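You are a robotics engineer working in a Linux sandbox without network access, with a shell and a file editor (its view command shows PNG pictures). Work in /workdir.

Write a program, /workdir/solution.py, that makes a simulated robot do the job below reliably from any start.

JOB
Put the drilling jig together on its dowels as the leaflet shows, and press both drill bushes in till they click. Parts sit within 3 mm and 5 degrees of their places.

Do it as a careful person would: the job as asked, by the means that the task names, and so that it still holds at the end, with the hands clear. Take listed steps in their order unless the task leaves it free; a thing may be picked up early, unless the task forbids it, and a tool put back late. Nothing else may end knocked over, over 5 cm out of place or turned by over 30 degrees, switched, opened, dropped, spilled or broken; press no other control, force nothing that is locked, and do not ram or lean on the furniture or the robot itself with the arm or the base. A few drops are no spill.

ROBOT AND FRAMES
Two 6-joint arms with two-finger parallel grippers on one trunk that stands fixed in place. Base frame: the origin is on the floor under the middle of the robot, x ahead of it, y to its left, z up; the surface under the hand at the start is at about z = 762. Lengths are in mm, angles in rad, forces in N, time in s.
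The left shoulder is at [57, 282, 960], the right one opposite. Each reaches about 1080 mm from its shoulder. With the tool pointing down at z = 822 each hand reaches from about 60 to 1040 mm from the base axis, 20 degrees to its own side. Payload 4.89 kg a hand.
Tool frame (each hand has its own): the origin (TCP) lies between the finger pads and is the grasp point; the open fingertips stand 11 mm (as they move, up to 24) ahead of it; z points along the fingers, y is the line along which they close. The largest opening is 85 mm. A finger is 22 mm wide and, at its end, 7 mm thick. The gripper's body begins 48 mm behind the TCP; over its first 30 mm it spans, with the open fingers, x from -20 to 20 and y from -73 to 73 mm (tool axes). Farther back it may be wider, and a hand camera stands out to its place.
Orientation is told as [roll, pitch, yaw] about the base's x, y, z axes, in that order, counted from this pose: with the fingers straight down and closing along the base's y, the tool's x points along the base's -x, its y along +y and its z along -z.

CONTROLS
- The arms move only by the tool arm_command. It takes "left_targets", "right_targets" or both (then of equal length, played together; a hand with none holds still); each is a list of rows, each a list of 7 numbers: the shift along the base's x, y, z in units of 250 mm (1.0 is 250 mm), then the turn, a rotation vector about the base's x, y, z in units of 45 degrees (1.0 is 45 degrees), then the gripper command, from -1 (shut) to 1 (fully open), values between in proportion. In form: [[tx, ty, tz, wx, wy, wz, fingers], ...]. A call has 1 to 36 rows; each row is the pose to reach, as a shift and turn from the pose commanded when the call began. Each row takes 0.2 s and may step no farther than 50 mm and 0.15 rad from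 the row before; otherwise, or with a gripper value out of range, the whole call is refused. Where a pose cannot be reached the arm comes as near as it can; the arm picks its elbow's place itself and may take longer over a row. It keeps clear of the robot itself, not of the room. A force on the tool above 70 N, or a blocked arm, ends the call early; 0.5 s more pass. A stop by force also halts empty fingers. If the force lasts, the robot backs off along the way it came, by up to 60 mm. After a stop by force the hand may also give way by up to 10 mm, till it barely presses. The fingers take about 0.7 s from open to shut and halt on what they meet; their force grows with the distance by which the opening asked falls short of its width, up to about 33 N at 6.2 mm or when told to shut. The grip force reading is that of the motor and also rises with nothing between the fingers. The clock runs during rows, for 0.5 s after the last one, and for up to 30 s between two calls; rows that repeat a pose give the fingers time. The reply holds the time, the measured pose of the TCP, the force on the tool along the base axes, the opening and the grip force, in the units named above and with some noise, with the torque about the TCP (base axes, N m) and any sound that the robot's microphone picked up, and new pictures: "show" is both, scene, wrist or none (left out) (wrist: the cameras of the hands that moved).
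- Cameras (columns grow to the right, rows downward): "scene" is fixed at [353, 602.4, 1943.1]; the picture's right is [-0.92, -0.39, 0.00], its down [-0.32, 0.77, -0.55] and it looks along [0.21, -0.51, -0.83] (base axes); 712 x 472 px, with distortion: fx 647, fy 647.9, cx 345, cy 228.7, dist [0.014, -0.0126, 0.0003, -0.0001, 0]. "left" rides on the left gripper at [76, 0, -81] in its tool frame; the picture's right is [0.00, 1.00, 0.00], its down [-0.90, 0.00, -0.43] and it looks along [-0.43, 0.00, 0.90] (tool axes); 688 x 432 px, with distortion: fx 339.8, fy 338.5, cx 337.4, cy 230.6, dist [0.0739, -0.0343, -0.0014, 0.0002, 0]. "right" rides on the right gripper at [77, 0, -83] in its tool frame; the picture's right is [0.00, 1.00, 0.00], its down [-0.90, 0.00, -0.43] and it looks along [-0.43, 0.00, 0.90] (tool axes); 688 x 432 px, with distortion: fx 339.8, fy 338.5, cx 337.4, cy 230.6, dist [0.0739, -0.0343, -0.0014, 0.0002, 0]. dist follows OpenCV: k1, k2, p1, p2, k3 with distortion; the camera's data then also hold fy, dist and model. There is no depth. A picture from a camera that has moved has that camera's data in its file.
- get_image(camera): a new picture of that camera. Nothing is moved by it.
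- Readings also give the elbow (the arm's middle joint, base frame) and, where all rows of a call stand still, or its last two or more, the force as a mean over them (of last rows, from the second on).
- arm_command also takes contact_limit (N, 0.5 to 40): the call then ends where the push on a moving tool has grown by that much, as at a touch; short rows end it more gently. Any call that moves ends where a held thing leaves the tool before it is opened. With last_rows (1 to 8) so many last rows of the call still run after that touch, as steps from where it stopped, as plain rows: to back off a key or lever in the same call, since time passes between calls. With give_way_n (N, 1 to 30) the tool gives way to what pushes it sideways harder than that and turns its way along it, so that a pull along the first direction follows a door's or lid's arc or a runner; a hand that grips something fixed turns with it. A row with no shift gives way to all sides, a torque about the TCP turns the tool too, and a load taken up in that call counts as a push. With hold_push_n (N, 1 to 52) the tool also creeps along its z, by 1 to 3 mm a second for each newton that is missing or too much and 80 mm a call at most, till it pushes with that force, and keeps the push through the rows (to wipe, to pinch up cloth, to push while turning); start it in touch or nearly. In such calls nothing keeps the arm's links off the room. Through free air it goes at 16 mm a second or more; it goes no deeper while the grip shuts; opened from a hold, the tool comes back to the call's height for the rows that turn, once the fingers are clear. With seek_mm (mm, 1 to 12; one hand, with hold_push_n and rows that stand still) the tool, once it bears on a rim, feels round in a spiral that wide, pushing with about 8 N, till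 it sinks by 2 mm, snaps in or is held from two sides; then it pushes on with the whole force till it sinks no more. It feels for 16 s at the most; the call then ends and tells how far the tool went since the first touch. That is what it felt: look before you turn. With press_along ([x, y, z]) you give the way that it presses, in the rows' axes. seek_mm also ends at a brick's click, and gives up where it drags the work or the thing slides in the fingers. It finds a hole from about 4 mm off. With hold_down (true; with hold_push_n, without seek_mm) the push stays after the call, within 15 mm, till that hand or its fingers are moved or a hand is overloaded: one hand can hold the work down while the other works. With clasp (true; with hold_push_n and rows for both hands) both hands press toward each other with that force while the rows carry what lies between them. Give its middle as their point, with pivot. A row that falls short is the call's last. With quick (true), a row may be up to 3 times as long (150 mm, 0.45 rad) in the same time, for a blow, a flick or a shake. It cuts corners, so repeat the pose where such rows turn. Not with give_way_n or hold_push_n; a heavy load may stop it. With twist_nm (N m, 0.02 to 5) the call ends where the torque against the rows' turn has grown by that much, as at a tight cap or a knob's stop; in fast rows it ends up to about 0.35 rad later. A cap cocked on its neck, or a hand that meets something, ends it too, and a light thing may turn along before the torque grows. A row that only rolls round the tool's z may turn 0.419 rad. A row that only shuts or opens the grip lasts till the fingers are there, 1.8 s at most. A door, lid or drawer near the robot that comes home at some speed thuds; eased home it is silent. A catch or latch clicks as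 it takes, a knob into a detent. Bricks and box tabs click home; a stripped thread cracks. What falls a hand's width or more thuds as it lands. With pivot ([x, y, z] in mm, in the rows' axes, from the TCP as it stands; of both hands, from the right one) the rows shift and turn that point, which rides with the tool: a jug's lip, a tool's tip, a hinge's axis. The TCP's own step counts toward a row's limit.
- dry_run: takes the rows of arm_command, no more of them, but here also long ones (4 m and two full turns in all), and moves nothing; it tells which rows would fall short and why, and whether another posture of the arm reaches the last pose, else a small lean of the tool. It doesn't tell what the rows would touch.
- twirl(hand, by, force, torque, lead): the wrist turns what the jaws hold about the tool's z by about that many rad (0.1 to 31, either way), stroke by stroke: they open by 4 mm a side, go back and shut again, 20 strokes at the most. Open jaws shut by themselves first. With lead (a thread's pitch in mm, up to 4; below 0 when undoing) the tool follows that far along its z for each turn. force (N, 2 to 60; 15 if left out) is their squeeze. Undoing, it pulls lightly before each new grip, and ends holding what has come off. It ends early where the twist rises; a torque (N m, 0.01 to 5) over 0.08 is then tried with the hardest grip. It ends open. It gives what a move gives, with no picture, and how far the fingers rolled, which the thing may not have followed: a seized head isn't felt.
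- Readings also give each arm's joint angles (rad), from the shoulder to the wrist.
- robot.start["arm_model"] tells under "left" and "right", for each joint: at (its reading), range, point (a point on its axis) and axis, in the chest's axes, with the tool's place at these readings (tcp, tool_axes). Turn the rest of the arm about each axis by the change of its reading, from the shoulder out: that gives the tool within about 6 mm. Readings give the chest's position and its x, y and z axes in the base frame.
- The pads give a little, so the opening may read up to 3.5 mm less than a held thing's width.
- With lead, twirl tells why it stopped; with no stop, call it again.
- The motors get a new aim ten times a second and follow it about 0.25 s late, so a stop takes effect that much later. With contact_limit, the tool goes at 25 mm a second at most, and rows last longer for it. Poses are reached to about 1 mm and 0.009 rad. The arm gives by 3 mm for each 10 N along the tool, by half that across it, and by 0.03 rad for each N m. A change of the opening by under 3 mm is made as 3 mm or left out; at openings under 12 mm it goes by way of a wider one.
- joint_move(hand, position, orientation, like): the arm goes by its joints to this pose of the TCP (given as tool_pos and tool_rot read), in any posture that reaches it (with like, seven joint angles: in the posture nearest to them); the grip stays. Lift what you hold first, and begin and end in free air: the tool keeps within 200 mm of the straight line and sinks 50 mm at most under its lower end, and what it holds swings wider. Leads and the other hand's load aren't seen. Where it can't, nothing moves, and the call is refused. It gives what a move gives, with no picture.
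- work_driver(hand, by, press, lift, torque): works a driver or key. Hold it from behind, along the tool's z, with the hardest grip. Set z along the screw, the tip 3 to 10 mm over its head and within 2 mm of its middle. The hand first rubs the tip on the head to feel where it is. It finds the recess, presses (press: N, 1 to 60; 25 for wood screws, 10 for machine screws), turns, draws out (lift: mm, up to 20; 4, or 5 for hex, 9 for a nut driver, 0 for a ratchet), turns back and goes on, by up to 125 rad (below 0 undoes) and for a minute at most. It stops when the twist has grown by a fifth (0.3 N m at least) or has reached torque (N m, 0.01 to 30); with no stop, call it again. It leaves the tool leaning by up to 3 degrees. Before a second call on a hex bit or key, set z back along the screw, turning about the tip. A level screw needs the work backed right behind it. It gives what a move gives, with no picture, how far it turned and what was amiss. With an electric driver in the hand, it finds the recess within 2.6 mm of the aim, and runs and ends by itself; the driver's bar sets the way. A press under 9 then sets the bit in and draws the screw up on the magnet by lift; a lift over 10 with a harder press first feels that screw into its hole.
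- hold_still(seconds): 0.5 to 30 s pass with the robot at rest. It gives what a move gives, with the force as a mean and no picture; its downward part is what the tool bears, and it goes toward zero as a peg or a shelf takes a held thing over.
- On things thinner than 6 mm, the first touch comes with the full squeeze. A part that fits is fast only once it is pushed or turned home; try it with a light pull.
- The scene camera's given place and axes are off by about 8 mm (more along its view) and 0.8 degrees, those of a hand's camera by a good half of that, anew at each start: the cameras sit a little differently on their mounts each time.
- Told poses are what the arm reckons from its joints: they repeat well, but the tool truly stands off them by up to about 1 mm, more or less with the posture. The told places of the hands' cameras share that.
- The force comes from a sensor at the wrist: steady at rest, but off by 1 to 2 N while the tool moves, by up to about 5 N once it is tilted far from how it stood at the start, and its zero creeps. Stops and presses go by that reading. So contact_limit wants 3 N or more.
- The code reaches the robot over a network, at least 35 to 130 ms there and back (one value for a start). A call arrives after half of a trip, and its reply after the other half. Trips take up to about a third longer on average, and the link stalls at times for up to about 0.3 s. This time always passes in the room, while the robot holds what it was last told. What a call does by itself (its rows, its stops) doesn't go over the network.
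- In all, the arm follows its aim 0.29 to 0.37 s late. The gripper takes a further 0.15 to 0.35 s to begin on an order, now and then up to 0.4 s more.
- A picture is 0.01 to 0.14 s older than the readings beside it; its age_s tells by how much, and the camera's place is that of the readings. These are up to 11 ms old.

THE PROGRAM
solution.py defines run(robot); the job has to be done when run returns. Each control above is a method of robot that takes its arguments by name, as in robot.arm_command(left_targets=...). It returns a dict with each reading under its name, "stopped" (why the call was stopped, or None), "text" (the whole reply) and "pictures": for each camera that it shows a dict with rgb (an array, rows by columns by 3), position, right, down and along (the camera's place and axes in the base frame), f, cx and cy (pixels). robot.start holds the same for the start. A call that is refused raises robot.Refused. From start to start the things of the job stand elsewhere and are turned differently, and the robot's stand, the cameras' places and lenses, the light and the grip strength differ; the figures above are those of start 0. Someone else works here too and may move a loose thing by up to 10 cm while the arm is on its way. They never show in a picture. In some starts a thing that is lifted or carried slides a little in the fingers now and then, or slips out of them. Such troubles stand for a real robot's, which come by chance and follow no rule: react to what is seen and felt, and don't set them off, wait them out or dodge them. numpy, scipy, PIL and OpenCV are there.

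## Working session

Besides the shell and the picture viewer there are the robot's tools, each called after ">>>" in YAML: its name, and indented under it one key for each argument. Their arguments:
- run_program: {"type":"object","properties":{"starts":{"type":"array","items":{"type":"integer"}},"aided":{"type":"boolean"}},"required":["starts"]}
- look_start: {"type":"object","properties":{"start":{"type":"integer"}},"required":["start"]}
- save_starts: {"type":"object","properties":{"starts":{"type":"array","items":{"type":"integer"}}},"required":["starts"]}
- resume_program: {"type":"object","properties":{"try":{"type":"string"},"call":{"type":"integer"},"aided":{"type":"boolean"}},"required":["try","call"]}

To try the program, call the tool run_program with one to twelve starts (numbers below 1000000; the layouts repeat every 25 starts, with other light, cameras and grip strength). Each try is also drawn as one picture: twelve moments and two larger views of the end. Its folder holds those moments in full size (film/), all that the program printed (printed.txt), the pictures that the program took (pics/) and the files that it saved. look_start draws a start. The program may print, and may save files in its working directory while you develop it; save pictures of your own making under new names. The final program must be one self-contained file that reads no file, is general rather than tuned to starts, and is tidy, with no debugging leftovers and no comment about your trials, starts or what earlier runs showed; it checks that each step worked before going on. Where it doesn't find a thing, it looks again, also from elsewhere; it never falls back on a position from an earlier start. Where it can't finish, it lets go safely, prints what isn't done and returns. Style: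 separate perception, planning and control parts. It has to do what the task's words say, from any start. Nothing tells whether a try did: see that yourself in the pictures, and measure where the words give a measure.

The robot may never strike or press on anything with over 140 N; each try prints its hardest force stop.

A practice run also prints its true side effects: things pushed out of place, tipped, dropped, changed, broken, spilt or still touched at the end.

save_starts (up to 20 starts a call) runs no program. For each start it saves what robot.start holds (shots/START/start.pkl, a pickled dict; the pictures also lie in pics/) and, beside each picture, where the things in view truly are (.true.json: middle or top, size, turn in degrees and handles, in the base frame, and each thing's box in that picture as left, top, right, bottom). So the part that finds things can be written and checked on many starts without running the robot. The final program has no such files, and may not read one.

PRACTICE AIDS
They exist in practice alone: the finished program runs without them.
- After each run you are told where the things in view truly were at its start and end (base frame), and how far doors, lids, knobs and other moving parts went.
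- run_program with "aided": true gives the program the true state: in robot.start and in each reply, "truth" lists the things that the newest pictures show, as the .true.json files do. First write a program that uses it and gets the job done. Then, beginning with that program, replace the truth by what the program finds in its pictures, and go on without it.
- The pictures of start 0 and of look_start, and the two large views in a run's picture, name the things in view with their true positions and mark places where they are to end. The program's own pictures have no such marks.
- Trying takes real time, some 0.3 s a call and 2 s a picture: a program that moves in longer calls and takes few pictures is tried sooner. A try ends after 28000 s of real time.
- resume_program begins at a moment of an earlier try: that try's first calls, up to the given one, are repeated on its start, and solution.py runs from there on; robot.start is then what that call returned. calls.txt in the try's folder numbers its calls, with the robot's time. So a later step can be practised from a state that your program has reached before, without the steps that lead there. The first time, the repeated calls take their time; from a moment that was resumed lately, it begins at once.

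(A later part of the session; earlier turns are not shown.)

```bash
cd /workdir && cat dev/p60_job.py dev/xlib.py
```

```text
# ======================================================================================
# The job
# ======================================================================================


# Where the left hand's camera looks (x, y, yaw) to survey its half of the bench; the right one mirrors it.
NEAR_TARGETS = [(100, 60, 0), (95, 260, -15), (-90, 260, 15), (-110, 60, 0)]
FAR_TARGETS = [(-260, 100, 0), (-250, 360, 15), (-40, 430, 0), (190, 370, -30)]


class Job(Hands):
    def find_the_jig(self, robot):
        rough = find_board([View(picture, told_place(picture)) for picture in robot.start["pictures"].values()])
        for arm in self.arms:
            arm.kinematics.origin = rough

    def calibrate(self, arm):
        side, pictures = (1 if arm.side == "left" else -1), []
        for y, distance, yaw, lean, opening in ((20, 215, 0, 0, OPEN), (50, 185, 0, 0, 42), (40, 220, 80, 0, OPEN), (30, 210, -60, -20, 60)):
            arm.opening = opening
            pictures.append(self.picture_of(arm, (0, y, 0), distance, side * yaw, lean))
        views = [arm.view_of(*picture) for picture in pictures]
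        views, bases = zip(*((view, base) for view in views if (base := find_base(view, 0)) is not None))
        arm.set_calibration(*calibrate(views, bases, arm.mount))
        arm.cast = colour_cast([arm.view_of(*picture) for picture in pictures])

    # ---- finding the parts

    def views_of(self, arm, targets, distance):
        """Views of the targets (x, y, yaw) that the hand can get to."""
        arm.opening = OPEN
        pictures = [self.picture_of(arm, (x, y, -20), distance, yaw) for x, y, yaw in targets]
        views = [arm.view_of(*picture) for picture in pictures if picture]
        [keep('survey',v,items=[]) for v in views]  #D
        return views

    def survey(self, arm, targets):
        side = 1 if arm.side == "left" else -1
        return self.views_of(arm, [(x, side * y, side * yaw) for x, y, yaw in targets], 300)

    def nearest_arm(self, point):
        """The hand that is out, unless the point is well on the other's side."""
        return min(self.arms, key=lambda arm: np.linalg.norm((arm.kinematics.shoulder - point)[:2]) - 120 * (arm in self.busy))

    def look_round(self, point, turned=0):
        return self.views_of(self.nearest_arm(point), [(*point[:2], yaw + turned) for yaw in (-60, 0, 60)], 230)

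    def missing(self):
        return [part for part in self.bench.parts if part.place is None]

    def take_stock(self, views, middle=np.zeros(3), reach=1000.0):
        """Checks the loose parts that the views show, and looks for those that aren't known."""
        for part in self.bench.placed():
            others = self.bench.blocks(part)
            if part.step is None and sum(view.shows(carry(part.place, part.kind.core), others).mean() > 0.7 for view in views) > 1:
                seen = sighting(views, part.kind, part.place, others, 1.5)
                part.place = seen.place if seen.merit > LIKELY else None
                log('  stock',part.kind.name,round(seen.merit,2),seen.place[:3,3].round())  #D
        for find in (find_seated, functools.partial(find_resting, middle=middle, reach=reach)):
            for kind, parts in itertools.groupby(self.missing(), lambda part: part.kind):
                parts = list(parts)
                for seen in find(views, self.bench, parts[0]):
                    if parts and seen.merit > LIKELY and self.bench.has_room(kind, seen.place):
                        parts.pop(0).place = seen.place
                        log('  spot',kind.name,round(seen.merit,2),seen.place[:3,3].round(),seen.place[:3,2].round(1))  #D

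    def search(self, effort):
        """Looks round where the work went on, then all over the bench, till all parts are known."""
        self.take_stock(self.look_round(self.focus, 25 * (effort % 3 - 1)), self.focus, 170)
        views = []
        for targets in (NEAR_TARGETS, FAR_TARGETS):
            if self.missing():
                for arm in sorted(self.arms, key=lambda arm: arm not in self.busy):
                    views += self.survey(arm, [(x, y, yaw + 30 * ((effort + 1) % 3 - 1)) for x, y, yaw in targets])
                self.take_stock(views)

    # ---- the steps

    def bring(self, step, tries):
        """Takes a part for the step, and puts it into its seat or onto a stop on its way there."""
        kind = STEPS[step][0]
        parts = [part for part in self.bench.loose(kind) if part.place is not None]
        if not parts:
            raise Trouble(f"no {kind.name} is to be seen")
        on_jig = [part for part in parts if BASE.at(self.bench.base)[0].distance(part.place[:3, 3] * (1, 1, 0)) < 5]
        route, move = plan_step(self.bench, self.reaches, on_jig or parts, step)
        if move.cost == np.inf:
            self.focus = route.part.place[:3, 3]
            raise Trouble(f"the {kind.name} can't be grasped where it lies")
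        self.take(route.part, move)
        for attempt in range(3):
            move, views = self.hover(route, tries / 2)
            if not move.home:
                return self.set_down(move)
            if self.insert(step, move, views, attempt):
                return None
        raise Trouble(f"the {kind.name} doesn't go in")

    def finish(self, part, step, clicked):
        """Presses a seated part home and checks by a picture that it is in its place."""
        arm, goal = self.nearest_arm(part.place[:3, 3]), self.bench.goal(step)
        if not self.press(arm, part, step, clicked):
            raise Trouble(f"the {part.kind.name} doesn't go home")
        views = [arm.look()]
        self.find_jig(views)
        goal = self.bench.goal(step)
        fit = self.fit_in_jig(views, part, goal)
        log(f'   check {fit.support:.2f} n {fit.count}',offset(goal,fit.place)*DEG,truth_error(arm,part.kind,goal)); keep('check',views[0],items=[(part.kind.name,fit.place)])  #D
        if fit.support < 0.35 or np.linalg.norm(offset(goal, fit.place)[:3]) > 2.8:
            raise Trouble(f"the {part.kind.name} isn't seen in its place")
        part.place, part.step = fit.place, step

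    def recover(self, effort):
        """Frees the hand and finds out how things stand."""
        self.put_away()
        self.search(effort)

    def put_away(self):
        """Sets down what the hand holds, on a free spot if it can get to one, and else where it is."""
        if self.load:
            arm = self.load.arm
            arm.shift(-Z * 250, pace=7, contact_limit=4)
            self.focus = self.load.place[:3, 3]
            self.let_go(arm, self.load.width)

    def do_step(self, step):
        """Works at a step till it is done; False if it can't be done."""
        troubled = False
        for tries in range(10):
            log(f'STEP {step} try {tries} t {self.arms[0].robot.now:.0f}')  #D
            try:
                if troubled:
                    self.recover(tries)
                troubled, clicks = False, sum(arm.clicks for arm in self.arms)
                if self.bench.seated(step) is None:
                    self.bring(step, tries)
                if part := self.bench.seated(step):
                    self.finish(part, step, sum(arm.clicks for arm in self.arms) > clicks)
                    return True
            except Trouble as trouble:
                print(f"Step {step + 1}: {trouble}.")
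                log('TROUBLE',trouble)  #D
                troubled = True
        return False


def run(robot):
    job = Job(robot)
    job.find_the_jig(robot)
    views = []
    for arm in job.arms:
        job.calibrate(arm)
        views += job.survey(arm, NEAR_TARGETS)
    job.take_stock(views)
    job.unseen = []
    for step in range(len(STEPS)):
        if not job.do_step(step):
            log('GAVE UP')  #D
            job.put_away()
            break
    for arm in job.arms:
        job.park(arm)


import pickle,time,traceback
np.set_printoptions(precision=1,suppress=True,linewidth=200,floatmode='fixed')
LOG=open('log.txt','w'); DEG=np.array([1,1,1,57.3,57.3,57.3])
def log(*a): print(*a,file=LOG); LOG.flush()
SAVED=[]
def keep(tag,view,**kw):
    kw['items']=[((a.blocks and [(b.place,b.half,b.round) for b in a.blocks],a.edges) if isinstance(a,Shape) else a,p) for a,p in kw.get('items',[])]
    SAVED.append(dict(tag=tag,rgb=np.uint8(view.rgb+.5),focal=view.focal,centre=view.centre,lens=view.lens,tool=view.tool,place=view.place,gap=view.gap,cast=view.cast,**kw)); log(f'    #{len(SAVED)-1} {tag}') if 0 else None
def said(arm):
    L=[l for l in arm.reading['text'].splitlines() if not l.startswith(('left_','right_','chest','time_s','left joints','right joints'))]
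    return ' '.join('LIM' if 'as much as was asked' in l else 'went'+l.split('touch:')[1] if 'first touch:' in l else l.split('): ')[-1].split(';')[0][:90] for l in L)
def truth_error(arm,kind,place):
    """true place less the given one, both relative to the base as this arm has it"""
    T=arm.robot.truth
    if not T: return ''
    o=arm.robot.base
    c=[t for t in T if t['name'].endswith(kind.name)]
    if not c or o is None: return ''
    p=carry(inverse(JOB[0].bench.base),place[:3,3]); R=turn(-Z*rad(o[1]+90))
    t=min(c,key=lambda t:np.linalg.norm(R@(t['centre']-o[0])-p))
    return f"TRUE{R@(t['centre']-o[0])-p} T{t['tilt']}"
JOB=[]
class Spy:
    def __init__(s,r): s.r=r; s.start=r.start; s.Refused=r.Refused; s.now=0; s.truth=None; s.base=None; s.note(r.start)
    def note(s,x):
        s.now=x.get('time_s',s.now)
        if x.get('truth'):
            s.truth=x['truth']
            for t in s.truth:
                if t['name']=='jig base': s.base=(np.array(t['centre'])+(0,0,12),t['yaw'])
        return x
    def __getattr__(s,k): return lambda **kw: s.note(getattr(s.r,k)(**kw))
_run,_init=run,Job.__init__
def _init2(self,robot): JOB.append(self); _init(self,robot)
Job.__init__=_init2
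def run(robot):
    robot=Spy(robot)
    try: _run(robot); log('END',robot.now)
    except Exception: log(traceback.format_exc())
    finally: pickle.dump(SAVED,open('views.pkl','wb'))
```

```bash
cd /workdir && cat dev/p00_head.py dev/p10_shapes.py dev/p12_kit.py dev/p14_parts.py dev/p16_bench.py
```

```text
"""Puts the drilling jig together: pads, dowels, fence, guide, end stop, bridge and bushes.

Lengths are in mm, angles in rad, forces in N. Poses are 4 x 4 matrices.
"""
import copy
import functools
import itertools
from dataclasses import dataclass, field

import cv2
import numpy as np
from scipy.optimize import least_squares
from scipy.spatial.transform import Rotation

# ======================================================================================
# Geometry
# ======================================================================================

X, Y, Z = np.eye(3)
DOWN = np.diag([-1.0, 1.0, -1.0])  # the tool's axes at roll = pitch = yaw = 0
rad = np.radians


def unit(v):
    return v / (np.linalg.norm(v, axis=-1, keepdims=True) + 1e-12)


def turn(vector):
    """The rotation matrix of a rotation vector."""
    return cv2.Rodrigues(np.asarray(vector, float))[0]


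def turn_of(matrix):
    """The rotation vector of a rotation matrix."""
    return Rotation.from_matrix(matrix).as_rotvec()


def pose(position=(0, 0, 0), rotation=None):
    result = np.eye(4)
    result[:3, 3] = position
    if rotation is not None:
        result[:3, :3] = rotation
    return result


def inverse(a):
    return pose(-a[:3, :3].T @ a[:3, 3], a[:3, :3].T)


def carry(a, points):
    """Points of a frame, told in the frame that its pose is given in."""
    return np.asarray(points, float) @ a[:3, :3].T + a[:3, 3]


def carry_all(poses, points):
    """The same for many poses at once."""
    return points @ poses[:, :3, :3].transpose(0, 2, 1) + poses[:, None, :3, 3]


def shifted(a, shift):
    result = a.copy()
    result[..., :3, 3] += shift
    return result


def nudged(a, step):
    """A pose moved by a shift and a rotation vector, both in its own axes."""
    return a @ pose(step[:3], turn(step[3:]))


def offset(a, b):
    """The step that nudges pose a into pose b."""
    between = inverse(a) @ b
    return np.r_[between[:3, 3], turn_of(between[:3, :3])]


def blend(a, b, share):
    """The pose at that share of the straight way from a to b."""
    return nudged(a, offset(a, b) * share)


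def frame(z_axis, x_hint):
    """Axes with the given z, and x as near to the hint as can be."""
    z_axis = unit(np.asarray(z_axis, float))
    y_axis = unit(np.cross(z_axis, x_hint))
    return np.column_stack([np.cross(y_axis, z_axis), y_axis, z_axis])


def tool_axes(yaw, lean=0.0):
    """Fingers down, leant away from the camera's side by lean, then turned about the vertical."""
    return turn(Z * yaw) @ turn(-Y * lean) @ DOWN


# ======================================================================================
# Shapes
# ======================================================================================


@dataclass
class Block:
    """A box, or a cylinder about its z, given by its pose and its half sizes."""

    place: np.ndarray
    half: np.ndarray
    round: bool = False

    def moved(self, a):
        return Block(a @ self.place, self.half, self.round)

    def distance(self, points):
        """The signed distance of points from the surface."""
        local = np.abs((points - self.place[:3, 3]) @ self.place[:3, :3])
        if self.round:
            beyond = np.stack([np.hypot(local[..., 0], local[..., 1]), local[..., 2]], -1) - self.half[1:]
        else:
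            beyond = local - self.half
        return np.linalg.norm(np.maximum(beyond, 0), axis=-1) + np.minimum(beyond.max(-1), 0)

    def entry(self, eye, rays, grow=0.0):
        """How many lengths of each ray it takes to enter the block; infinite if it misses."""
        start = (eye - self.place[:3, 3]) @ self.place[:3, :3]
        way = rays @ self.place[:3, :3] + 1e-9
        half = self.half + grow
        one, other = (-half - start) / way, (half - start) / way
        enter, leave = np.minimum(one, other).max(-1), np.maximum(one, other).min(-1)
        if self.round:
            square = (way[..., :2] ** 2).sum(-1)
            middle = -(way[..., :2] * start[..., :2]).sum(-1) / square
            spread = middle**2 - ((start[..., :2] ** 2).sum(-1) - half[0] ** 2) / square
            root = np.sqrt(np.maximum(spread, 0))
            enter, leave = np.maximum(enter, middle - root), np.minimum(leave, middle + root)
        return np.where((enter < leave) & (leave > 0), enter, np.inf)

    def skin(self, spacing):
        """Points all over the surface."""
        def steps(half):
            return np.linspace(-half, half, max(2, int(np.ceil(2 * half / spacing)) + 1))

        if self.round:
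            angles = np.linspace(0, 2 * np.pi, max(8, int(2 * np.pi * self.half[0] / spacing)), endpoint=False)
            rim = np.column_stack([np.cos(angles), np.sin(angles), 0 * angles]) * self.half[0]
            local = np.vstack([rim + Z * z for z in steps(self.half[2])] + [Z * self.half[2], -Z * self.half[2]])
        else:
            local = np.array(list(itertools.product(*map(steps, self.half))))
            local = local[np.isclose(np.abs(local), self.half).any(1)]
        return carry(self.place, local)


def box(middle, size):
    return Block(pose(middle), np.array(size) / 2)


def box_between(low, high):
    return box((np.array(low) + high) / 2, np.abs(np.array(high, float) - low))


def cylinder(middle, diameter, height):
    return Block(pose(middle), np.array([diameter, diameter, height]) / 2, round=True)


# An edge is sampled in rows of: point, tangent, the normals of the two faces that meet there, kind.
OUTLINE, CREASE, HOLLOW = 0, 1, 2


def straight_edge(a, b, normals, kind, spacing):
    count = max(3, int(np.linalg.norm(b - a) / spacing))
    share = (np.arange(count)[:, None] + 1) / (count + 1)
    return np.hstack([a + (b - a) * share, np.tile(np.r_[unit(b - a), np.ravel(normals), kind], (count, 1))])


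def round_edge(middle, diameter, face, kind, count=20):
    """The rim of a hole (HOLLOW) or of a cylinder (OUTLINE) in a face that looks up (1) or down (-1)."""
    angles = np.linspace(0, 2 * np.pi, count, endpoint=False)
    out = np.column_stack([np.cos(angles), np.sin(angles), 0 * angles])
    up = np.tile(Z * face, (count, 1))
    second = up if kind == HOLLOW else out
    return np.column_stack([middle + out * diameter / 2, np.cross(up, out), up, second, np.full(count, kind)])


def rectangle_edges(middle, size, kind, spacing):
    """The rim of a pocket (HOLLOW) or of a plate's top (OUTLINE)."""
    corners = np.array(middle) + np.array([[1, -1, 0], [1, 1, 0], [-1, 1, 0], [-1, -1, 0]]) * np.r_[size, 0] / 2
    return np.vstack([straight_edge(a, b, (Z, Z), kind, spacing) for a, b in zip(corners, np.roll(corners, -1, 0))])


def box_edges(size, spacing):
    half, rows = np.array(size) / 2, []
    for axis, (s, t) in itertools.product(range(3), itertools.product((1, -1), repeat=2)):
        along, first, second = np.roll(np.eye(3), -axis, axis=0)
        middle = (s * first + t * second) * half
        rows.append(straight_edge(middle - along * half, middle + along * half, (s * first, t * second), OUTLINE, spacing))
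    return np.vstack(rows)


@dataclass
class Shape:
    """A rigid thing as the blocks that it fills and the edges that a camera can see of it."""

    blocks: list
    edges: np.ndarray

    def at(self, place):
        return [block.moved(place) for block in self.blocks]

    def joined(self, other, place):
        """This shape together with another that has the given pose in its frame."""
        directions = (other.edges[:, 3:12].reshape(-1, 3, 3) @ place[:3, :3].T).reshape(-1, 9)
        edges = np.column_stack([carry(place, other.edges[:, :3]), directions, other.edges[:, 12]])
        return Shape(self.blocks + other.at(place), np.vstack([self.edges, edges]))

    def seen_from(self, eye):
        """The points, tangents and kinds of the edges that show from a point in the shape's frame.

        Tangents run so that the shape (or the hollow) lies on their left.
        """
        point, tangent, first, second = (self.edges[:, i:i + 3] for i in (0, 3, 6, 9))
        sight = unit(eye - point)
        one, other = (first * sight).sum(1), (second * sight).sum(1)
        folded = (first * second).sum(1) < 0.5
        kind = np.where(folded & (np.minimum(one, other) > 0), CREASE, self.edges[:, 12])
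        outward = (np.cross(tangent, sight) * (first + second)).sum(1)
        tangent = np.where((folded & (outward < 0))[:, None], -tangent, tangent)
        rows = [np.column_stack([point, tangent, kind])[np.maximum(one, other) > np.where(folded, 0.0, 0.2)]]
        for block in self.blocks:
            radius, (x, y, _) = block.half[0], carry(inverse(block.place), eye)
            if block.round and np.hypot(x, y) > 1.2 * radius:
                heights = np.linspace(-1, 1, int(block.half[2]) + 4)[1:-1, None] * block.half[2]
                for side in (1, -1):
                    angle = np.arctan2(y, x) + side * np.arccos(radius / np.hypot(x, y))
                    line = carry(block.place, radius * (X * np.cos(angle) + Y * np.sin(angle)) + Z * heights)
                    rows.append(np.column_stack([line, np.tile(np.r_[block.place[:3, 2] * side, OUTLINE], (len(line), 1))]))
        rows = np.vstack(rows)
        if len(self.blocks) > 1:
            rows = rows[~hidden(eye, rows[:, :3], self.blocks, grow=-0.8)]
        return rows[:, :3], rows[:, 3:6], rows[:, 6]


def hidden(eye, points, blocks, grow=0.0):
    """Which of the points one of the blocks covers from the eye."""
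    covered = np.zeros(points.shape[:-1], bool)
    for block in blocks:
        covered |= block.entry(eye, points - eye, grow) < 1
    return covered


# ======================================================================================
# The kit and the gripper
# ======================================================================================
# The jig's frame lies in the middle of the base's top face, y along it toward the end stop.

BASE_SIZE = (110.0, 290.0, 24.0)
BOARD_LEVEL, BENCH_LEVEL = -24.0, -36.0
BENCH_HEIGHT = 762.0  # above the floor
HOLES = np.array([[32.5, -90, 0], [32.5, 70, 0], [32.5, 124, 0], [-32.5, 10, 0], [-32.5, 70, 0], [-32.5, 124, 0]])
POCKETS = np.array([[0, -85.0, 0], [0, 70.0, 0]])
BASE = Shape(
    [box((0, 0, -12), BASE_SIZE)],
    np.vstack([round_edge(hole, 10.1, 1, HOLLOW) for hole in HOLES]
              + [rectangle_edges(pocket, (34.8, 60.8), HOLLOW, 5) for pocket in POCKETS]
              + [rectangle_edges((0, 0, 0), BASE_SIZE[:2], OUTLINE, 8)]))

DOWEL_SLOTS = np.array([[x, y, 6.0] for y in (196, 238, 280) for x in (-55, 0)])  # the middles of parts in the racks
BUSH_SLOTS = np.array([[-70, y, -11.0] for y in (-215, -275)])

# What the board carries: itself, the base, the dowel rack, the bush rack and the corner brackets.
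ON_BOARD = [box_between((-115, -310, BENCH_LEVEL), (185, 310, BOARD_LEVEL)), *BASE.blocks,
            box_between((-70, 181, BOARD_LEVEL), (15, 295, -4)),
            box_between((-88, -295, BOARD_LEVEL), (-52, -195, -10)),
            *(box_between((x * inner, y * near, BOARD_LEVEL), (x * 69, y * 159, -14))
              for x in (1, -1) for y in (1, -1) for inner, near in ((55, 117), (27, 145)))]
# What stands round it: the leaflet, the switch box, the stand of drill bits and the wall.
ROUND_BOARD = [Block(pose((277, 0, 97), turn(Y * rad(15))), np.array([40, 212, 150])),
               box_between((238, 248, BENCH_LEVEL), (330, 535, 85)),
               box_between((105, 385, BENCH_LEVEL), (165, 535, 95)),
               box_between((375, -700, BENCH_LEVEL), (450, 700, 900))]
SEARCHED = np.array([[-380.0, -520.0], [300.0, 520.0]])  # the corners of the area in which parts are looked for

OPEN, SHUT = 85.0, 0.0
PAD_LENGTH, PAD_WIDTH, PAD_THICKNESS, TIP_RADIUS = 37.5, 22.0, 7.3, 5.0
# The palm, the gripper's body with the wrist, the box on its back and the camera, in the tool's frame.
HAND_BODY = [box_between((-20, -38, -90), (20, 38, -48)), cylinder((0, 0, -160), 80, 160),
             box_between((-58, -20, -132), (-38, 20, -84)),
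             Block(pose((82, 0, -94), turn(-Y * rad(25.5))), np.full(3, 14.0))]


def tip_ahead(gap):
    """How far the fingertips stand ahead of the TCP; they swing forward as they close."""
    return np.sqrt(57.5**2 - (gap / 2 - 5.7) ** 2) - 33.0


def finger_blocks(gap):
    """Both fingers in the tool's frame: the two pads, the two plates behind them, then the links."""
    tip, fingers = tip_ahead(gap), []
    for side in (1, -1):
        def across(y):
            return side * (gap / 2 + y)

        blocks = [box_between((-11, across(0), tip - PAD_LENGTH), (11, across(PAD_THICKNESS), tip)),
                  box_between((-8, across(7), tip - 36), (8, across(14), tip - 5)),
                  box_between((-14, across(2), tip - 52), (14, across(20), tip - 31))]
        for root, end, width in (((0, side * 13, -77), (0, across(7.5), tip - 44.5), 39),
                                 ((0, side * (56 + gap / 11), -66 - gap / 4), (0, across(25.5), tip - 51), 30)):
            way = np.subtract(end, root)
            place = pose(np.add(end, root) / 2, frame(way, X))
            blocks.append(Block(place, np.array([width / 2, 6.5, np.linalg.norm(way) / 2 + 6])))
        fingers.append(blocks)
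    return [block for pair in zip(*fingers) for block in pair]


def finger_edges(gap):
    """The edges of the finger pads that the hand's own camera sees sharply."""
    tip, half, rows = tip_ahead(gap), PAD_WIDTH / 2, []
    corner = TIP_RADIUS * (1 - np.sqrt(0.5))
    for side in (1, -1):
        inner, outer = side * gap / 2, side * (gap / 2 + PAD_THICKNESS)
        ends = [((half - corner, inner, tip - corner), (half - corner, outer, tip - corner)),
                ((half, inner + side, tip - PAD_LENGTH), (half, outer, tip - PAD_LENGTH))]
        if gap > 30:
            ends += [((-half, inner, tip - PAD_LENGTH), (-half, inner, tip - TIP_RADIUS)),
                     ((-half + TIP_RADIUS, inner, tip), (half - TIP_RADIUS, inner, tip))]
        rows += [straight_edge(np.array(a), np.array(b), (X, X), OUTLINE, 1.5) for a, b in ends]
    return np.vstack(rows)




def drilled(size, holes, spacing):
    """A box with holes (x, y, diameter) through it along its z."""
    rims = [round_edge(np.array([x, y, face * size[2] / 2]), diameter, face, HOLLOW)
            for x, y, diameter in holes for face in (1, -1)]
    return Shape([box((0, 0, 0), size)], np.vstack([box_edges(size, spacing)] + rims))


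def bar_shape(length, hole):
    return drilled((length, 26, 30), [(hole, 0, 10.4), (-hole, 0, 10.4)], 3 + length / 80)


def bridge_shape():
    shape = drilled((91, 58, 12), [(32.5, 0, 10.4), (-32.5, 0, 10.4), (0, 16, 16), (0, -16, 16)], 3.5)
    off_corner = (np.abs(shape.edges[:, 0]) < 41) | (np.abs(shape.edges[:, 1]) < 24.5)
    return Shape(shape.blocks, shape.edges[off_corner])


def dowel_shape():
    return Shape([cylinder((0, 0, 0), 10, 59)],
                 np.vstack([round_edge(Z * 29.5 * face, 9.2, face, OUTLINE) for face in (1, -1)]))


def bush_shape():
    rims = [round_edge(Z * 10.2, 21.6, 1, OUTLINE, 28), round_edge(Z * 0.7, 21.6, -1, OUTLINE, 24),
            round_edge(Z * -10.2, 15.2, -1, OUTLINE, 24)]
    bores = [round_edge(Z * 10.0 * face, 10, face, HOLLOW, 14) for face in (1, -1)]
    return Shape([cylinder((0, 0, 5.5), 22, 10), cylinder((0, 0, -5), 16, 11)], np.vstack(rims + bores))


@dataclass(eq=False)
class Kind:
    """A kind of part. Its frame lies in its middle, with z up as it sits in the jig and x along it."""

    name: str
    shape: Shape
    colour: tuple     # log(red / green) and log(blue / green), less those of the board
    variance: tuple   # how far that colour may be off, in the same terms
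    rests: list       # the turns that bring it into each way that it can lie on a flat top
    depth: float      # how far it sinks from its first touch with the jig till it is home
    reversible: bool = True

    @property
    def round(self):
        return self.shape.blocks[0].round

    def skin(self):
        return np.vstack([block.skin(6) for block in self.shape.blocks])

    def core(self):
        """A few points spread through its inside."""
        corners = np.array([[1, 1, 1], [1, -1, -1], [-1, 1, -1], [-1, -1, 1], [0.4, -1, 1], [-0.4, 1, 1], [0, 0, -1]])
        return np.vstack([carry(block.place, corners * block.half * (0.55 if self.round else 0.75))
                          for block in self.shape.blocks])

    def radius(self):
        return np.linalg.norm(self.skin, axis=1).max()

    def symmetries(self):
        """The turns that leave it the same."""
        spins = np.linspace(0, 2 * np.pi, 24 if self.round else 2, endpoint=False)
        flips = (0, np.pi) if self.reversible else (0,)
        return np.array([pose(rotation=turn(X * flip) @ turn(Z * spin)) for flip in flips for spin in spins])


UPRIGHT, UPSIDE_DOWN, ON_SIDE, ON_END = np.eye(3), turn(Y * np.pi), turn(X * np.pi / 2), turn(Y * np.pi / 2)
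BOX_RESTS = [UPRIGHT, ON_SIDE, ON_END]
PAD = Kind("backing pad", drilled((60, 34, 20), [], 3), (0.45, -0.29), (0.05, 0.09), BOX_RESTS, 8)
DOWEL = Kind("dowel", dowel_shape(), (0.45, -0.34), (0.09, 0.16), [UPRIGHT, ON_END], 16)
FENCE = Kind("long fence", bar_shape(240, 80), (0.64, -0.47), (0.07, 0.2), BOX_RESTS, 44)
GUIDE = Kind("short guide", bar_shape(140, 30), (-0.3, 0.67), (0.3, 0.2), BOX_RESTS, 44)
STOP = Kind("end stop", bar_shape(91, 32.5), (0.39, -1.6), (0.1, 0.55), BOX_RESTS, 44)
BRIDGE = Kind("bush bridge", bridge_shape(), (1.45, -0.35), (0.4, 0.35), BOX_RESTS, 14)
BUSH = Kind("drill bush", bush_shape(), (0.21, 0.03), (0.11, 0.15), [UPRIGHT, UPSIDE_DOWN, ON_END, turn(Y * rad(75))],
            11, reversible=False)
PARTS = [FENCE, GUIDE, STOP, BRIDGE, PAD, PAD, BUSH, BUSH, *[DOWEL] * 6]

# The leaflet's steps, in its order: the kind of part and its place in the jig's frame.
LENGTHWISE = turn(Z * np.pi / 2)
STEPS = [*((PAD, pose(pocket + 2 * Z, LENGTHWISE)) for pocket in POCKETS),
         *((DOWEL, pose(hole + 14 * Z)) for hole in HOLES),
         (FENCE, pose((32.5, -10, 15), LENGTHWISE)), (GUIDE, pose((-32.5, 40, 15), LENGTHWISE)),
         (STOP, pose((0, 124, 15))), (BRIDGE, pose((0, 70, 36))),
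         (BUSH, pose((0, 86, 41.5))), (BUSH, pose((0, 54, 41.5)))]


def nearest_equal(kind, place, near):
    """Of the poses that put a part of the kind into the same place, the one that is turned least from another."""
    equal = place @ kind.symmetries
    return equal[(equal[:, :3, :3] * near[:3, :3]).sum((1, 2)).argmax()]


@dataclass(eq=False)
class Part:
    kind: Kind
    place: np.ndarray = None  # None while it isn't known, or a hand holds it
    step: int = None          # the step of the leaflet in which it was put into the jig


class Bench:
    """What is known of the things on the bench, in the work frame: the jig's frame as it was first found."""

    def __init__(self):
        self.base = np.eye(4)
        self.parts = [Part(kind) for kind in PARTS]

    def placed(self, without=None):
        return [part for part in self.parts if part is not without and part.place is not None]

    def blocks(self, without=None):
        return ([block.moved(self.base) for block in ON_BOARD] + ROUND_BOARD
                + [block for part in self.placed(without) for block in part.kind.shape.at(part.place)])

    def edge_points(self, without=None):
        """Points along the edges of the known things."""
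        floors = [rectangle_edges(pocket - 8 * Z, (34.8, 60.8), HOLLOW, 3) for pocket in POCKETS]
        slots = [round_edge(slot * (1, 1, 0) - 4 * Z, 12, 1, HOLLOW) for slot in DOWEL_SLOTS]
        return np.vstack([carry(self.base, edges[:, :3]) for edges in (BASE.edges, *floors, *slots)]
                         + [carry(part.place, part.kind.shape.edges[:, :3]) for part in self.placed(without)]
                         + [block.skin(3) if block.round else carry(block.place, box_edges(2 * block.half, 3)[:, :3])
                            for block in self.blocks(without)])

    def terrain(self, without=None):
        return Terrain(self.blocks(without))

    def goal(self, step):
        return self.base @ STEPS[step][1]

    def loose(self, kind=None):
        """The parts, or those of one kind, that aren't in the jig yet."""
        return [part for part in self.parts if part.step is None and kind in (None, part.kind)]

    def open_steps(self):
        return sorted(set(range(len(STEPS))) - {part.step for part in self.parts})

    def jig(self):
        """The shape of the base with all that has been put onto it."""
        shape = BASE
        for part in self.parts:
            if part.step is not None:
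                shape = shape.joined(part.kind.shape, inverse(self.base) @ part.place)
        return shape

    def entry(self, step):
        """The goal of a step, moved to where the dowels' tops or the bridge's holes that take the part truly are."""
        kind, goal = STEPS[step][0], self.goal(step)
        fitted = [(part, self.goal(part.step)) for part in self.parts if part.step is not None]
        for part, due in fitted:
            if kind is BUSH and part.kind is BRIDGE:
                return nearest_equal(BRIDGE, part.place, due) @ inverse(due) @ goal
        tops = np.array([[carry(place, 30 * Z) for place in (nearest_equal(DOWEL, part.place, due), due)] for part, due in fitted
                         if part.kind is DOWEL and kind.shape.at(goal)[0].distance(due[:3, 3] + 18 * Z) < 3])
        if len(tops) != 2:
            return goal
        found, due = (tops[1] - tops[0]) @ [1, 1j, 0]
        return pose(goal[:3, 3] + (tops[:, 0] - tops[:, 1]).mean(0) * (1, 1, 0), turn(Z * np.angle(found / due)) @ goal[:3, :3])

    def free_seats(self, kind):
        """The poses in which a part of the kind can stand in a rack, or at the next step's place, be it home or not."""
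        seats = [self.base @ pose(slot) for slot in {DOWEL: DOWEL_SLOTS, BUSH: BUSH_SLOTS}.get(kind, [])]
        for step in self.open_steps()[:1]:
            seats += [shifted(self.goal(step), Z * rise) for rise in np.arange(0, kind.depth, 4) if STEPS[step][0] is kind]
        return [seat for seat in seats if self.has_room(kind, seat)]

    def has_room(self, kind, place):
        """Whether a part could be there without being inside another loose one, or one of its kind."""
        inside = carry(place, kind.core)
        return all(block.distance(inside).min() > 0 for other in self.placed() for block in other.kind.shape.at(other.place)
                   if other.step is None or other.kind is kind)

    def seated(self, step):
        """The part that stands in a step's place and only needs to be pressed home; None if there's none."""
        kind, goal = STEPS[step][0], self.goal(step)
        for part in self.loose(kind):
            if part.place is not None:
                off = offset(nearest_equal(kind, goal, part.place), part.place)
                tilt = np.linalg.norm(off[3:5] if kind.round else off[3:])
                if np.hypot(*off[:2]) < 3.5 and abs(off[2]) < kind.depth - 1 and tilt < rad(7):
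                    return part
        return None

    def move_base(self, base):
        """Takes a new pose of the base; what lies on the board has gone along with it."""
        change = base @ inverse(self.base)
        for part in self.placed():
            if ON_BOARD[0].moved(self.base).distance(part.place[:3, 3] * (1, 1, 0) + BOARD_LEVEL * Z) < 1:
                part.place = change @ part.place
        self.base = base
```

```bash
cd /workdir && cat dev/p20_view.py dev/p22_calib.py dev/p24_board.py
```

```text
# ======================================================================================
# Perception: pictures and the fitting of shapes to them
# ======================================================================================


def told_place(picture):
    """The camera's pose as the robot tells it."""
    axes = np.column_stack([picture["right"], picture["down"], picture["along"]])
    return pose(picture["position"], Rotation.from_matrix(axes).as_matrix())


class View:
    """A picture, with the poses of its camera and of the tool that carries the camera."""

    def __init__(self, picture, mount, tool=None, gap=None, cast=(0.0, 0.0)):
        self.rgb = cv2.GaussianBlur(picture["rgb"].astype(np.float32), (0, 0), 0.7)
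        self.focal = np.array([picture["f"], picture.get("fy", picture["f"])])
        self.centre = np.array([picture["cx"], picture["cy"]])
        self.lens = np.array(picture.get("dist", np.zeros(5)), float)
        self.size = np.array(self.rgb.shape[1::-1])
        self.tool = np.eye(4) if tool is None else tool
        self.gap, self.cast = gap, cast
        self.fingers = [] if gap is None else [block.moved(self.tool) for block in finger_blocks(gap)]
        self.set_mount(mount)

    def set_mount(self, mount):
        self.place = self.tool @ mount
        self.eye = self.place[:3, 3]

    def in_tool_frame(self):
        view, back = copy.copy(self), inverse(self.tool)
        view.tool, view.fingers = np.eye(4), [block.moved(back) for block in self.fingers]
        view.set_mount(back @ self.place)
        return view

    def project(self, points):
        """The pixels of points; those behind or far beside the camera land outside the picture."""
        return self.pixels_of((points - self.eye) @ self.place[:3, :3])

    def pixels_of(self, local):
        depth = np.maximum(local[..., 2], 1e-3)
        x, y = (np.clip(local[..., i] / depth, -1.25, 1.25) for i in (0, 1))
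        k1, k2, p1, p2, k3, fx, fy, cx, cy = np.r_[self.lens, self.focal, self.centre].tolist()
        square = x * x + y * y
        bent = np.minimum(square, 1.7)
        scale = 1 + bent * (k1 + bent * (k2 + bent * k3)) + 2 * (p1 * y + p2 * x)
        return np.stack([(x * scale + p2 * square) * fx + cx, (y * scale + p1 * square) * fy + cy], -1)

    def rays(self, pixels):
        flat = (np.reshape(pixels, (-1, 1, 2)) - self.centre) / self.focal
        flat = cv2.undistortPoints(flat, np.eye(3), self.lens).reshape(-1, 2)
        return np.column_stack([flat, np.ones(len(flat))]) @ self.place[:3, :3].T

    def on_level(self, pixels, height):
        """Where the pixels' rays meet a level plane."""
        rays = self.rays(pixels)
        return self.eye + rays * (height - self.eye[2]) / np.minimum(rays[:, 2:], -0.05)

    def within(self, pixels, margin=3):
        return ((pixels > margin) & (pixels < self.size - 1 - margin)).all(-1)

    def shows(self, points, others=()):
        """Which points lie in the picture with neither the fingers nor other blocks before them."""
        return (self.within(self.project(points)) & ~hidden(self.eye, points, self.fingers[:2], 0.6)
                & ~hidden(self.eye, points, self.fingers[2:], 2.0) & ~hidden(self.eye, points, others, 0.3))

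    def open_view(self):
        """Where the picture isn't covered by the fingers; its rim doesn't count."""
        mask = np.zeros(self.rgb.shape[:2], np.uint8)
        mask[3:-3, 3:-3] = 1
        for block in self.fingers:
            cv2.fillConvexPoly(mask, cv2.convexHull(self.project(block.skin(15)).astype(np.int32)), 0)
        return cv2.erode(mask, np.ones((7, 7), np.uint8)).astype(bool)

    def index(self, pixels):
        """Indices into the picture's arrays; what lies outside comes onto the rim."""
        return tuple(np.clip(pixels[..., i] + 0.5, 0, int(self.size[i]) - 1).astype(np.intp) for i in (1, 0))

    def colours(self):
        """Each pixel's colour in the terms of Kind.colour."""
        levels = np.log(cv2.blur(self.rgb, (3, 3)) + 4)
        return levels[..., ::2] - levels[..., 1:2] - np.float32(self.cast)

    def edge_maps(self):
        """For edges that run in each of eight directions, how clearly one lies near each pixel."""
        across, down = (cv2.Sobel(self.rgb, cv2.CV_32F, i, 1 - i, scale=0.25) for i in (1, 0))
        xx, xy, yy = (cv2.blur((a * b).sum(2), (3, 3)) for a, b in ((across, across), (across, down), (down, down)))
        floor = 3 + 0.05 * np.linalg.norm(self.rgb, axis=2)
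        steps = [np.sqrt(np.maximum(xx * s * s - 2 * xy * s * c + yy * c * c, 0))
                 for s, c in ((float(np.sin(a)), float(np.cos(a))) for a in np.arange(8) * np.pi / 8)]
        clear = [np.maximum(step - 1.6 * steps[k - 4], 0) for k, step in enumerate(steps)]
        return np.array([cv2.GaussianBlur(cv2.dilate(c / (c + floor), np.ones((3, 3))), (0, 0), 1.0) for c in clear])


def sample(image, pixels):
    """The image's values at pixels (n, m, 2)."""
    return cv2.remap(image, pixels.astype(np.float32), None, cv2.INTER_LINEAR, borderMode=cv2.BORDER_REPLICATE)


@dataclass
class Matches:
    """Points on a shape's edges, and how far across them the picture's edges lie."""

    points: np.ndarray    # in the shape's frame
    slopes: np.ndarray    # pixels across the edge per mm, in the camera's frame
    shifts: np.ndarray    # pixels
    strength: np.ndarray  # 0 to 1
    kinds: np.ndarray

    def errors(self, in_camera):
        return (self.slopes * carry(in_camera, self.points)).sum(1) - self.shifts


def match_edges(view, place, points, tangents, kinds, reach):
    """Looks across each edge point, up to reach pixels away, for a step in the picture's colour."""
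    if not len(points):
        return Matches(points, points, kinds, kinds, kinds)
    where, along = carry(place, points), tangents @ place[:3, :3].T
    outward = unit(np.cross(along, view.eye - where))
    pixels = view.project(where)
    forward = unit(view.project(where + 0.1 * along) - pixels)
    normal = np.column_stack([-forward[:, 1], forward[:, 0]])
    rate = ((view.project(where + 0.1 * outward) - pixels) * normal).sum(1) / 0.1
    normal *= np.sign(rate)[:, None]

    steps = np.arange(-reach - 1.5, reach + 1.6, 0.5)
    profile = sum(sample(view.rgb, (pixels + k * forward)[:, None] + normal[:, None] * steps[:, None])
                  for k in (-1, 0, 1)) / 3
    change = profile[:, 4:] - profile[:, :-4]
    size = np.linalg.norm(change, axis=2)
    size[(kinds == HOLLOW)[:, None] & (change.sum(2) < 0)] = 0
    before, here, after = size[:, :-2], size[:, 1:-1], size[:, 2:]
    steps = steps[3:-3]
    contrast = here / (12 + 0.18 * np.linalg.norm(profile[:, 3:-3], axis=2))
    merit = np.where((here >= before) & (here > after), np.sqrt(contrast), 0) * np.exp(-0.5 * (steps / reach) ** 2)
    best = np.arange(len(points)), merit.argmax(1)
    fine = 0.25 * (before - after)[best] / ((before - 2 * here + after)[best] - 1e-6)
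    strength = np.where(merit[best] > 0, np.clip(contrast[best] * 1.3 - 0.15, 0, 1), 0)
    slopes = (outward * np.abs(rate)[:, None]) @ view.place[:3, :3]
    return Matches(points, slopes, steps[best[1]] + np.clip(fine, -0.5, 0.5), strength, kinds)


def match_shape(view, shape, place, reach, others=()):
    points, tangents, kinds = shape.seen_from(carry(inverse(place), view.eye))
    shown = view.shows(carry(place, points), others)
    return match_edges(view, place, points[shown], tangents[shown], kinds[shown], reach)


@dataclass
class Belief:
    """A pose with its uncertainty: three shifts and three turns, along the given axes."""

    place: np.ndarray
    spread: tuple
    axes: np.ndarray = field(default_factory=lambda: np.eye(3))


@dataclass
class Fit:
    place: np.ndarray
    support: float  # the share of the edges in view that the pictures bear out
    count: int      # edge points in view
    cost: float     # how far it lies from what was believed, in spreads squared


def fit_shape(views, shape, belief, reaches=(6, 4, 2.5, 2), others=(), start=None):
    """Moves a shape till its edges lie on those of the pictures."""
    place = (belief.place if start is None else start).copy()
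    stiffness = np.kron(np.eye(2), belief.axes.T) / np.array(belief.spread)[:, None]

    def strain():
        return stiffness @ np.r_[place[:3, 3] - belief.place[:3, 3], turn_of(place[:3, :3] @ belief.place[:3, :3].T)]

    for reach in reaches:
        found = [match_shape(view, shape, place, reach, others) for view in views]
        points, shifts, strength, kinds = (np.concatenate([getattr(m, name) for m in found])
                                           for name in ("points", "shifts", "strength", "kinds"))
        if len(points) < 6:
            return Fit(place, 0.0, len(points), 0.0)
        slopes = np.vstack([m.slopes @ view.place[:3, :3].T for m, view in zip(found, views)])
        eyes = np.repeat([view.eye for view in views], [len(m.points) for m in found], axis=0)
        for tolerance in (reach / 2, reach / 3, reach / 4):
            arms = points @ place[:3, :3].T
            errors = (slopes * (arms + place[:3, 3] - eyes)).sum(1) - shifts
            weights = strength / (1 + (errors / tolerance) ** 2) ** 2
            jacobian = np.hstack([slopes, np.cross(arms, slopes)])
            step = -np.linalg.solve(jacobian.T @ (jacobian * weights[:, None]) + stiffness.T @ stiffness,
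                                    jacobian.T @ (weights * errors) + stiffness.T @ strain())
            place = pose(place[:3, 3] + step[:3], turn(step[3:]) @ place[:3, :3])
    support = np.average(np.sqrt(strength) * np.exp(-0.5 * errors**2), weights=np.where(kinds == CREASE, 0.4, 1))
    return Fit(place, support, len(points), float(strain() @ strain()))


# ======================================================================================
# Perception: the base, and how the cameras sit on the hands
# ======================================================================================


def dark_spots(view):
    """The middles of small dark spots on bright ground."""
    grey = view.rgb.mean(2)
    ground = cv2.morphologyEx(grey, cv2.MORPH_CLOSE, np.ones((33, 33), np.uint8))
    _, labels, stats, middles = cv2.connectedComponentsWithStats((grey < 0.7 * ground).astype(np.uint8))
    width, height, area = stats[:, 2:].T
    bright = sample(ground, middles[None])[0] > 0.65 * np.percentile(grey, 98)
    return middles[(area > 15) & (area < 900) & (area > 0.55 * width * height) & bright
                   & (np.maximum(width, height) < 2.5 * np.minimum(width, height))]


def find_base(view, level):
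    """The base's pose, from the pattern of its holes in one picture; None if it doesn't show."""
    pixels = dark_spots(view)
    if len(pixels) < 4:
        return None
    spots = view.on_level(pixels, level) @ [1, 1j, 0]
    holes = HOLES @ [1, 1j, 0]
    guesses = {}
    for (a, b), (i, j) in itertools.product(itertools.combinations(range(len(holes)), 2),
                                            itertools.permutations(range(len(spots)), 2)):
        factor = (spots[j] - spots[i]) / (holes[b] - holes[a])
        if 0.75 < abs(factor) < 1.3:
            origin = spots[i] - factor * holes[a]
            apart = np.abs((origin + factor * holes)[:, None] - spots)
            pairs = tuple(np.where(apart.min(1) < 4, apart.argmin(1), -1))
            if sum(k >= 0 for k in pairs) >= 4:
                middle = view.eye + (np.array([origin.real, origin.imag, level]) - view.eye) / abs(factor)
                guesses[pairs] = pose(middle, turn(Z * np.angle(factor)))
    fits = [fit_shape([view], BASE, Belief(guess, (9, 9, 9, 0.03, 0.03, 0.05))) for guess in guesses.values()]
    best = max(fits, key=lambda fit: fit.support, default=None)
    return best.place if best and best.support > 0.55 else None


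def calibrate(views, bases, mount):
    """How the camera and the gripper truly sit in the told tool frame, and the base's pose.

    bases holds the base's pose as each view shows it with the camera at the told mount.
    """
    seen = [inverse(view.place) @ base for view, base in zip(views, bases)]
    base, gripper = pose(bases[0][:3, 3], turn(Z * turn_of(bases[0][:3, :3])[2])), np.eye(4)
    arm_error = np.array([0.3, 0.3, 0.3, 0.0012, 0.0012, 0.0012])
    gripper_error = np.array([0.6, 0.6, 0.4, 0.002, 0.002, 0.002])
    scale = np.array([1, 1, 1, 0.005, 0.005, 0.005])

    def disagreement(x):
        return np.concatenate([offset(nudged(base, x[6:]), view.tool @ nudged(mount, x[:6]) @ t) / scale
                               for view, t in zip(views, seen)] + [x[:6] / scale / 30, x[9:11] / 0.002])

    x = least_squares(disagreement, np.zeros(12), x_scale=np.tile(scale, 2)).x
    mount, base = nudged(mount, x[:6]), nudged(base, x[6:])
    for reach in (8, 4, 2):
        of_base, of_fingers = [], []
        for view, t in zip(views, seen):
            view.set_mount(mount)
            of_base.append(match_shape(view, BASE, view.place @ t, 2))
            edges = finger_edges(view.gap)
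            of_fingers.append(match_edges(view, view.tool @ gripper, edges[:, :3], edges[:, 3:6], edges[:, 12], reach))

        def errors(x):
            camera, fingers = nudged(mount, x[:6]), nudged(gripper, x[12:18])
            rows = [x[9:11] / 0.002, offset(np.eye(4), fingers) / gripper_error]
            for view, slip, on_base, on_fingers in zip(views, x[18:].reshape(-1, 6), of_base, of_fingers):
                in_camera = inverse(nudged(view.tool, slip) @ camera) @ nudged(base, x[6:12])
                rows += [softened(on_base.errors(in_camera), 0.5) * on_base.strength, slip / arm_error,
                         softened(on_fingers.errors(inverse(camera) @ fingers), reach / 4) * on_fingers.strength]
            return np.concatenate(rows)

        x = least_squares(errors, np.zeros(18 + 6 * len(views)), x_scale=np.tile(scale, 3 + len(views)), max_nfev=12).x
        mount, base, gripper = nudged(mount, x[:6]), nudged(base, x[6:12]), nudged(gripper, x[12:18])
    return mount, gripper, base


def softened(errors, tolerance):
    """Errors whose squares grow only slowly beyond the tolerance."""
    return np.sign(errors) * tolerance * np.sqrt(np.log1p((errors / tolerance) ** 2))




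def find_board(views):
    """The rough pose of the jig's frame, from the green of the board under it; None if too little shows."""
    level, cell = BENCH_HEIGHT - BENCH_LEVEL + BOARD_LEVEL, 8
    points = np.stack(np.broadcast_arrays(np.arange(200, 1300, cell)[:, None], np.arange(-700, 700, cell), level), -1)
    green = np.zeros(points.shape[:2], bool)
    for view in views:
        pixels = view.project(points)
        r, g, b = np.moveaxis(sample(cv2.blur(view.rgb, (3, 3)), pixels), -1, 0)
        green |= view.within(pixels) & (g > 0.97 * r) & (g > 1.15 * b) & (g * g > 1.3 * r * b) & (g > 25)
    green = cv2.morphologyEx(green.astype(np.uint8), cv2.MORPH_OPEN, np.ones((3, 3), np.uint8))
    _, labels = cv2.connectedComponents(cv2.dilate(green, np.ones((9, 9), np.uint8)))
    areas = np.bincount(labels[green > 0], minlength=1) * cell**2
    if areas.max() < 25000:
        return None
    spots = points[(labels == areas.argmax()) & (green > 0), :2].astype(np.float32)
    middle, (width, length), angle = cv2.minAreaRect(spots)
    axes = turn(Z * rad((angle + 90 * (width > length) + 90) % 180 - 90))
    return pose(np.r_[middle, BENCH_HEIGHT - BENCH_LEVEL] - axes @ (ON_BOARD[0].place[:3, 3] * X), axes)
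```

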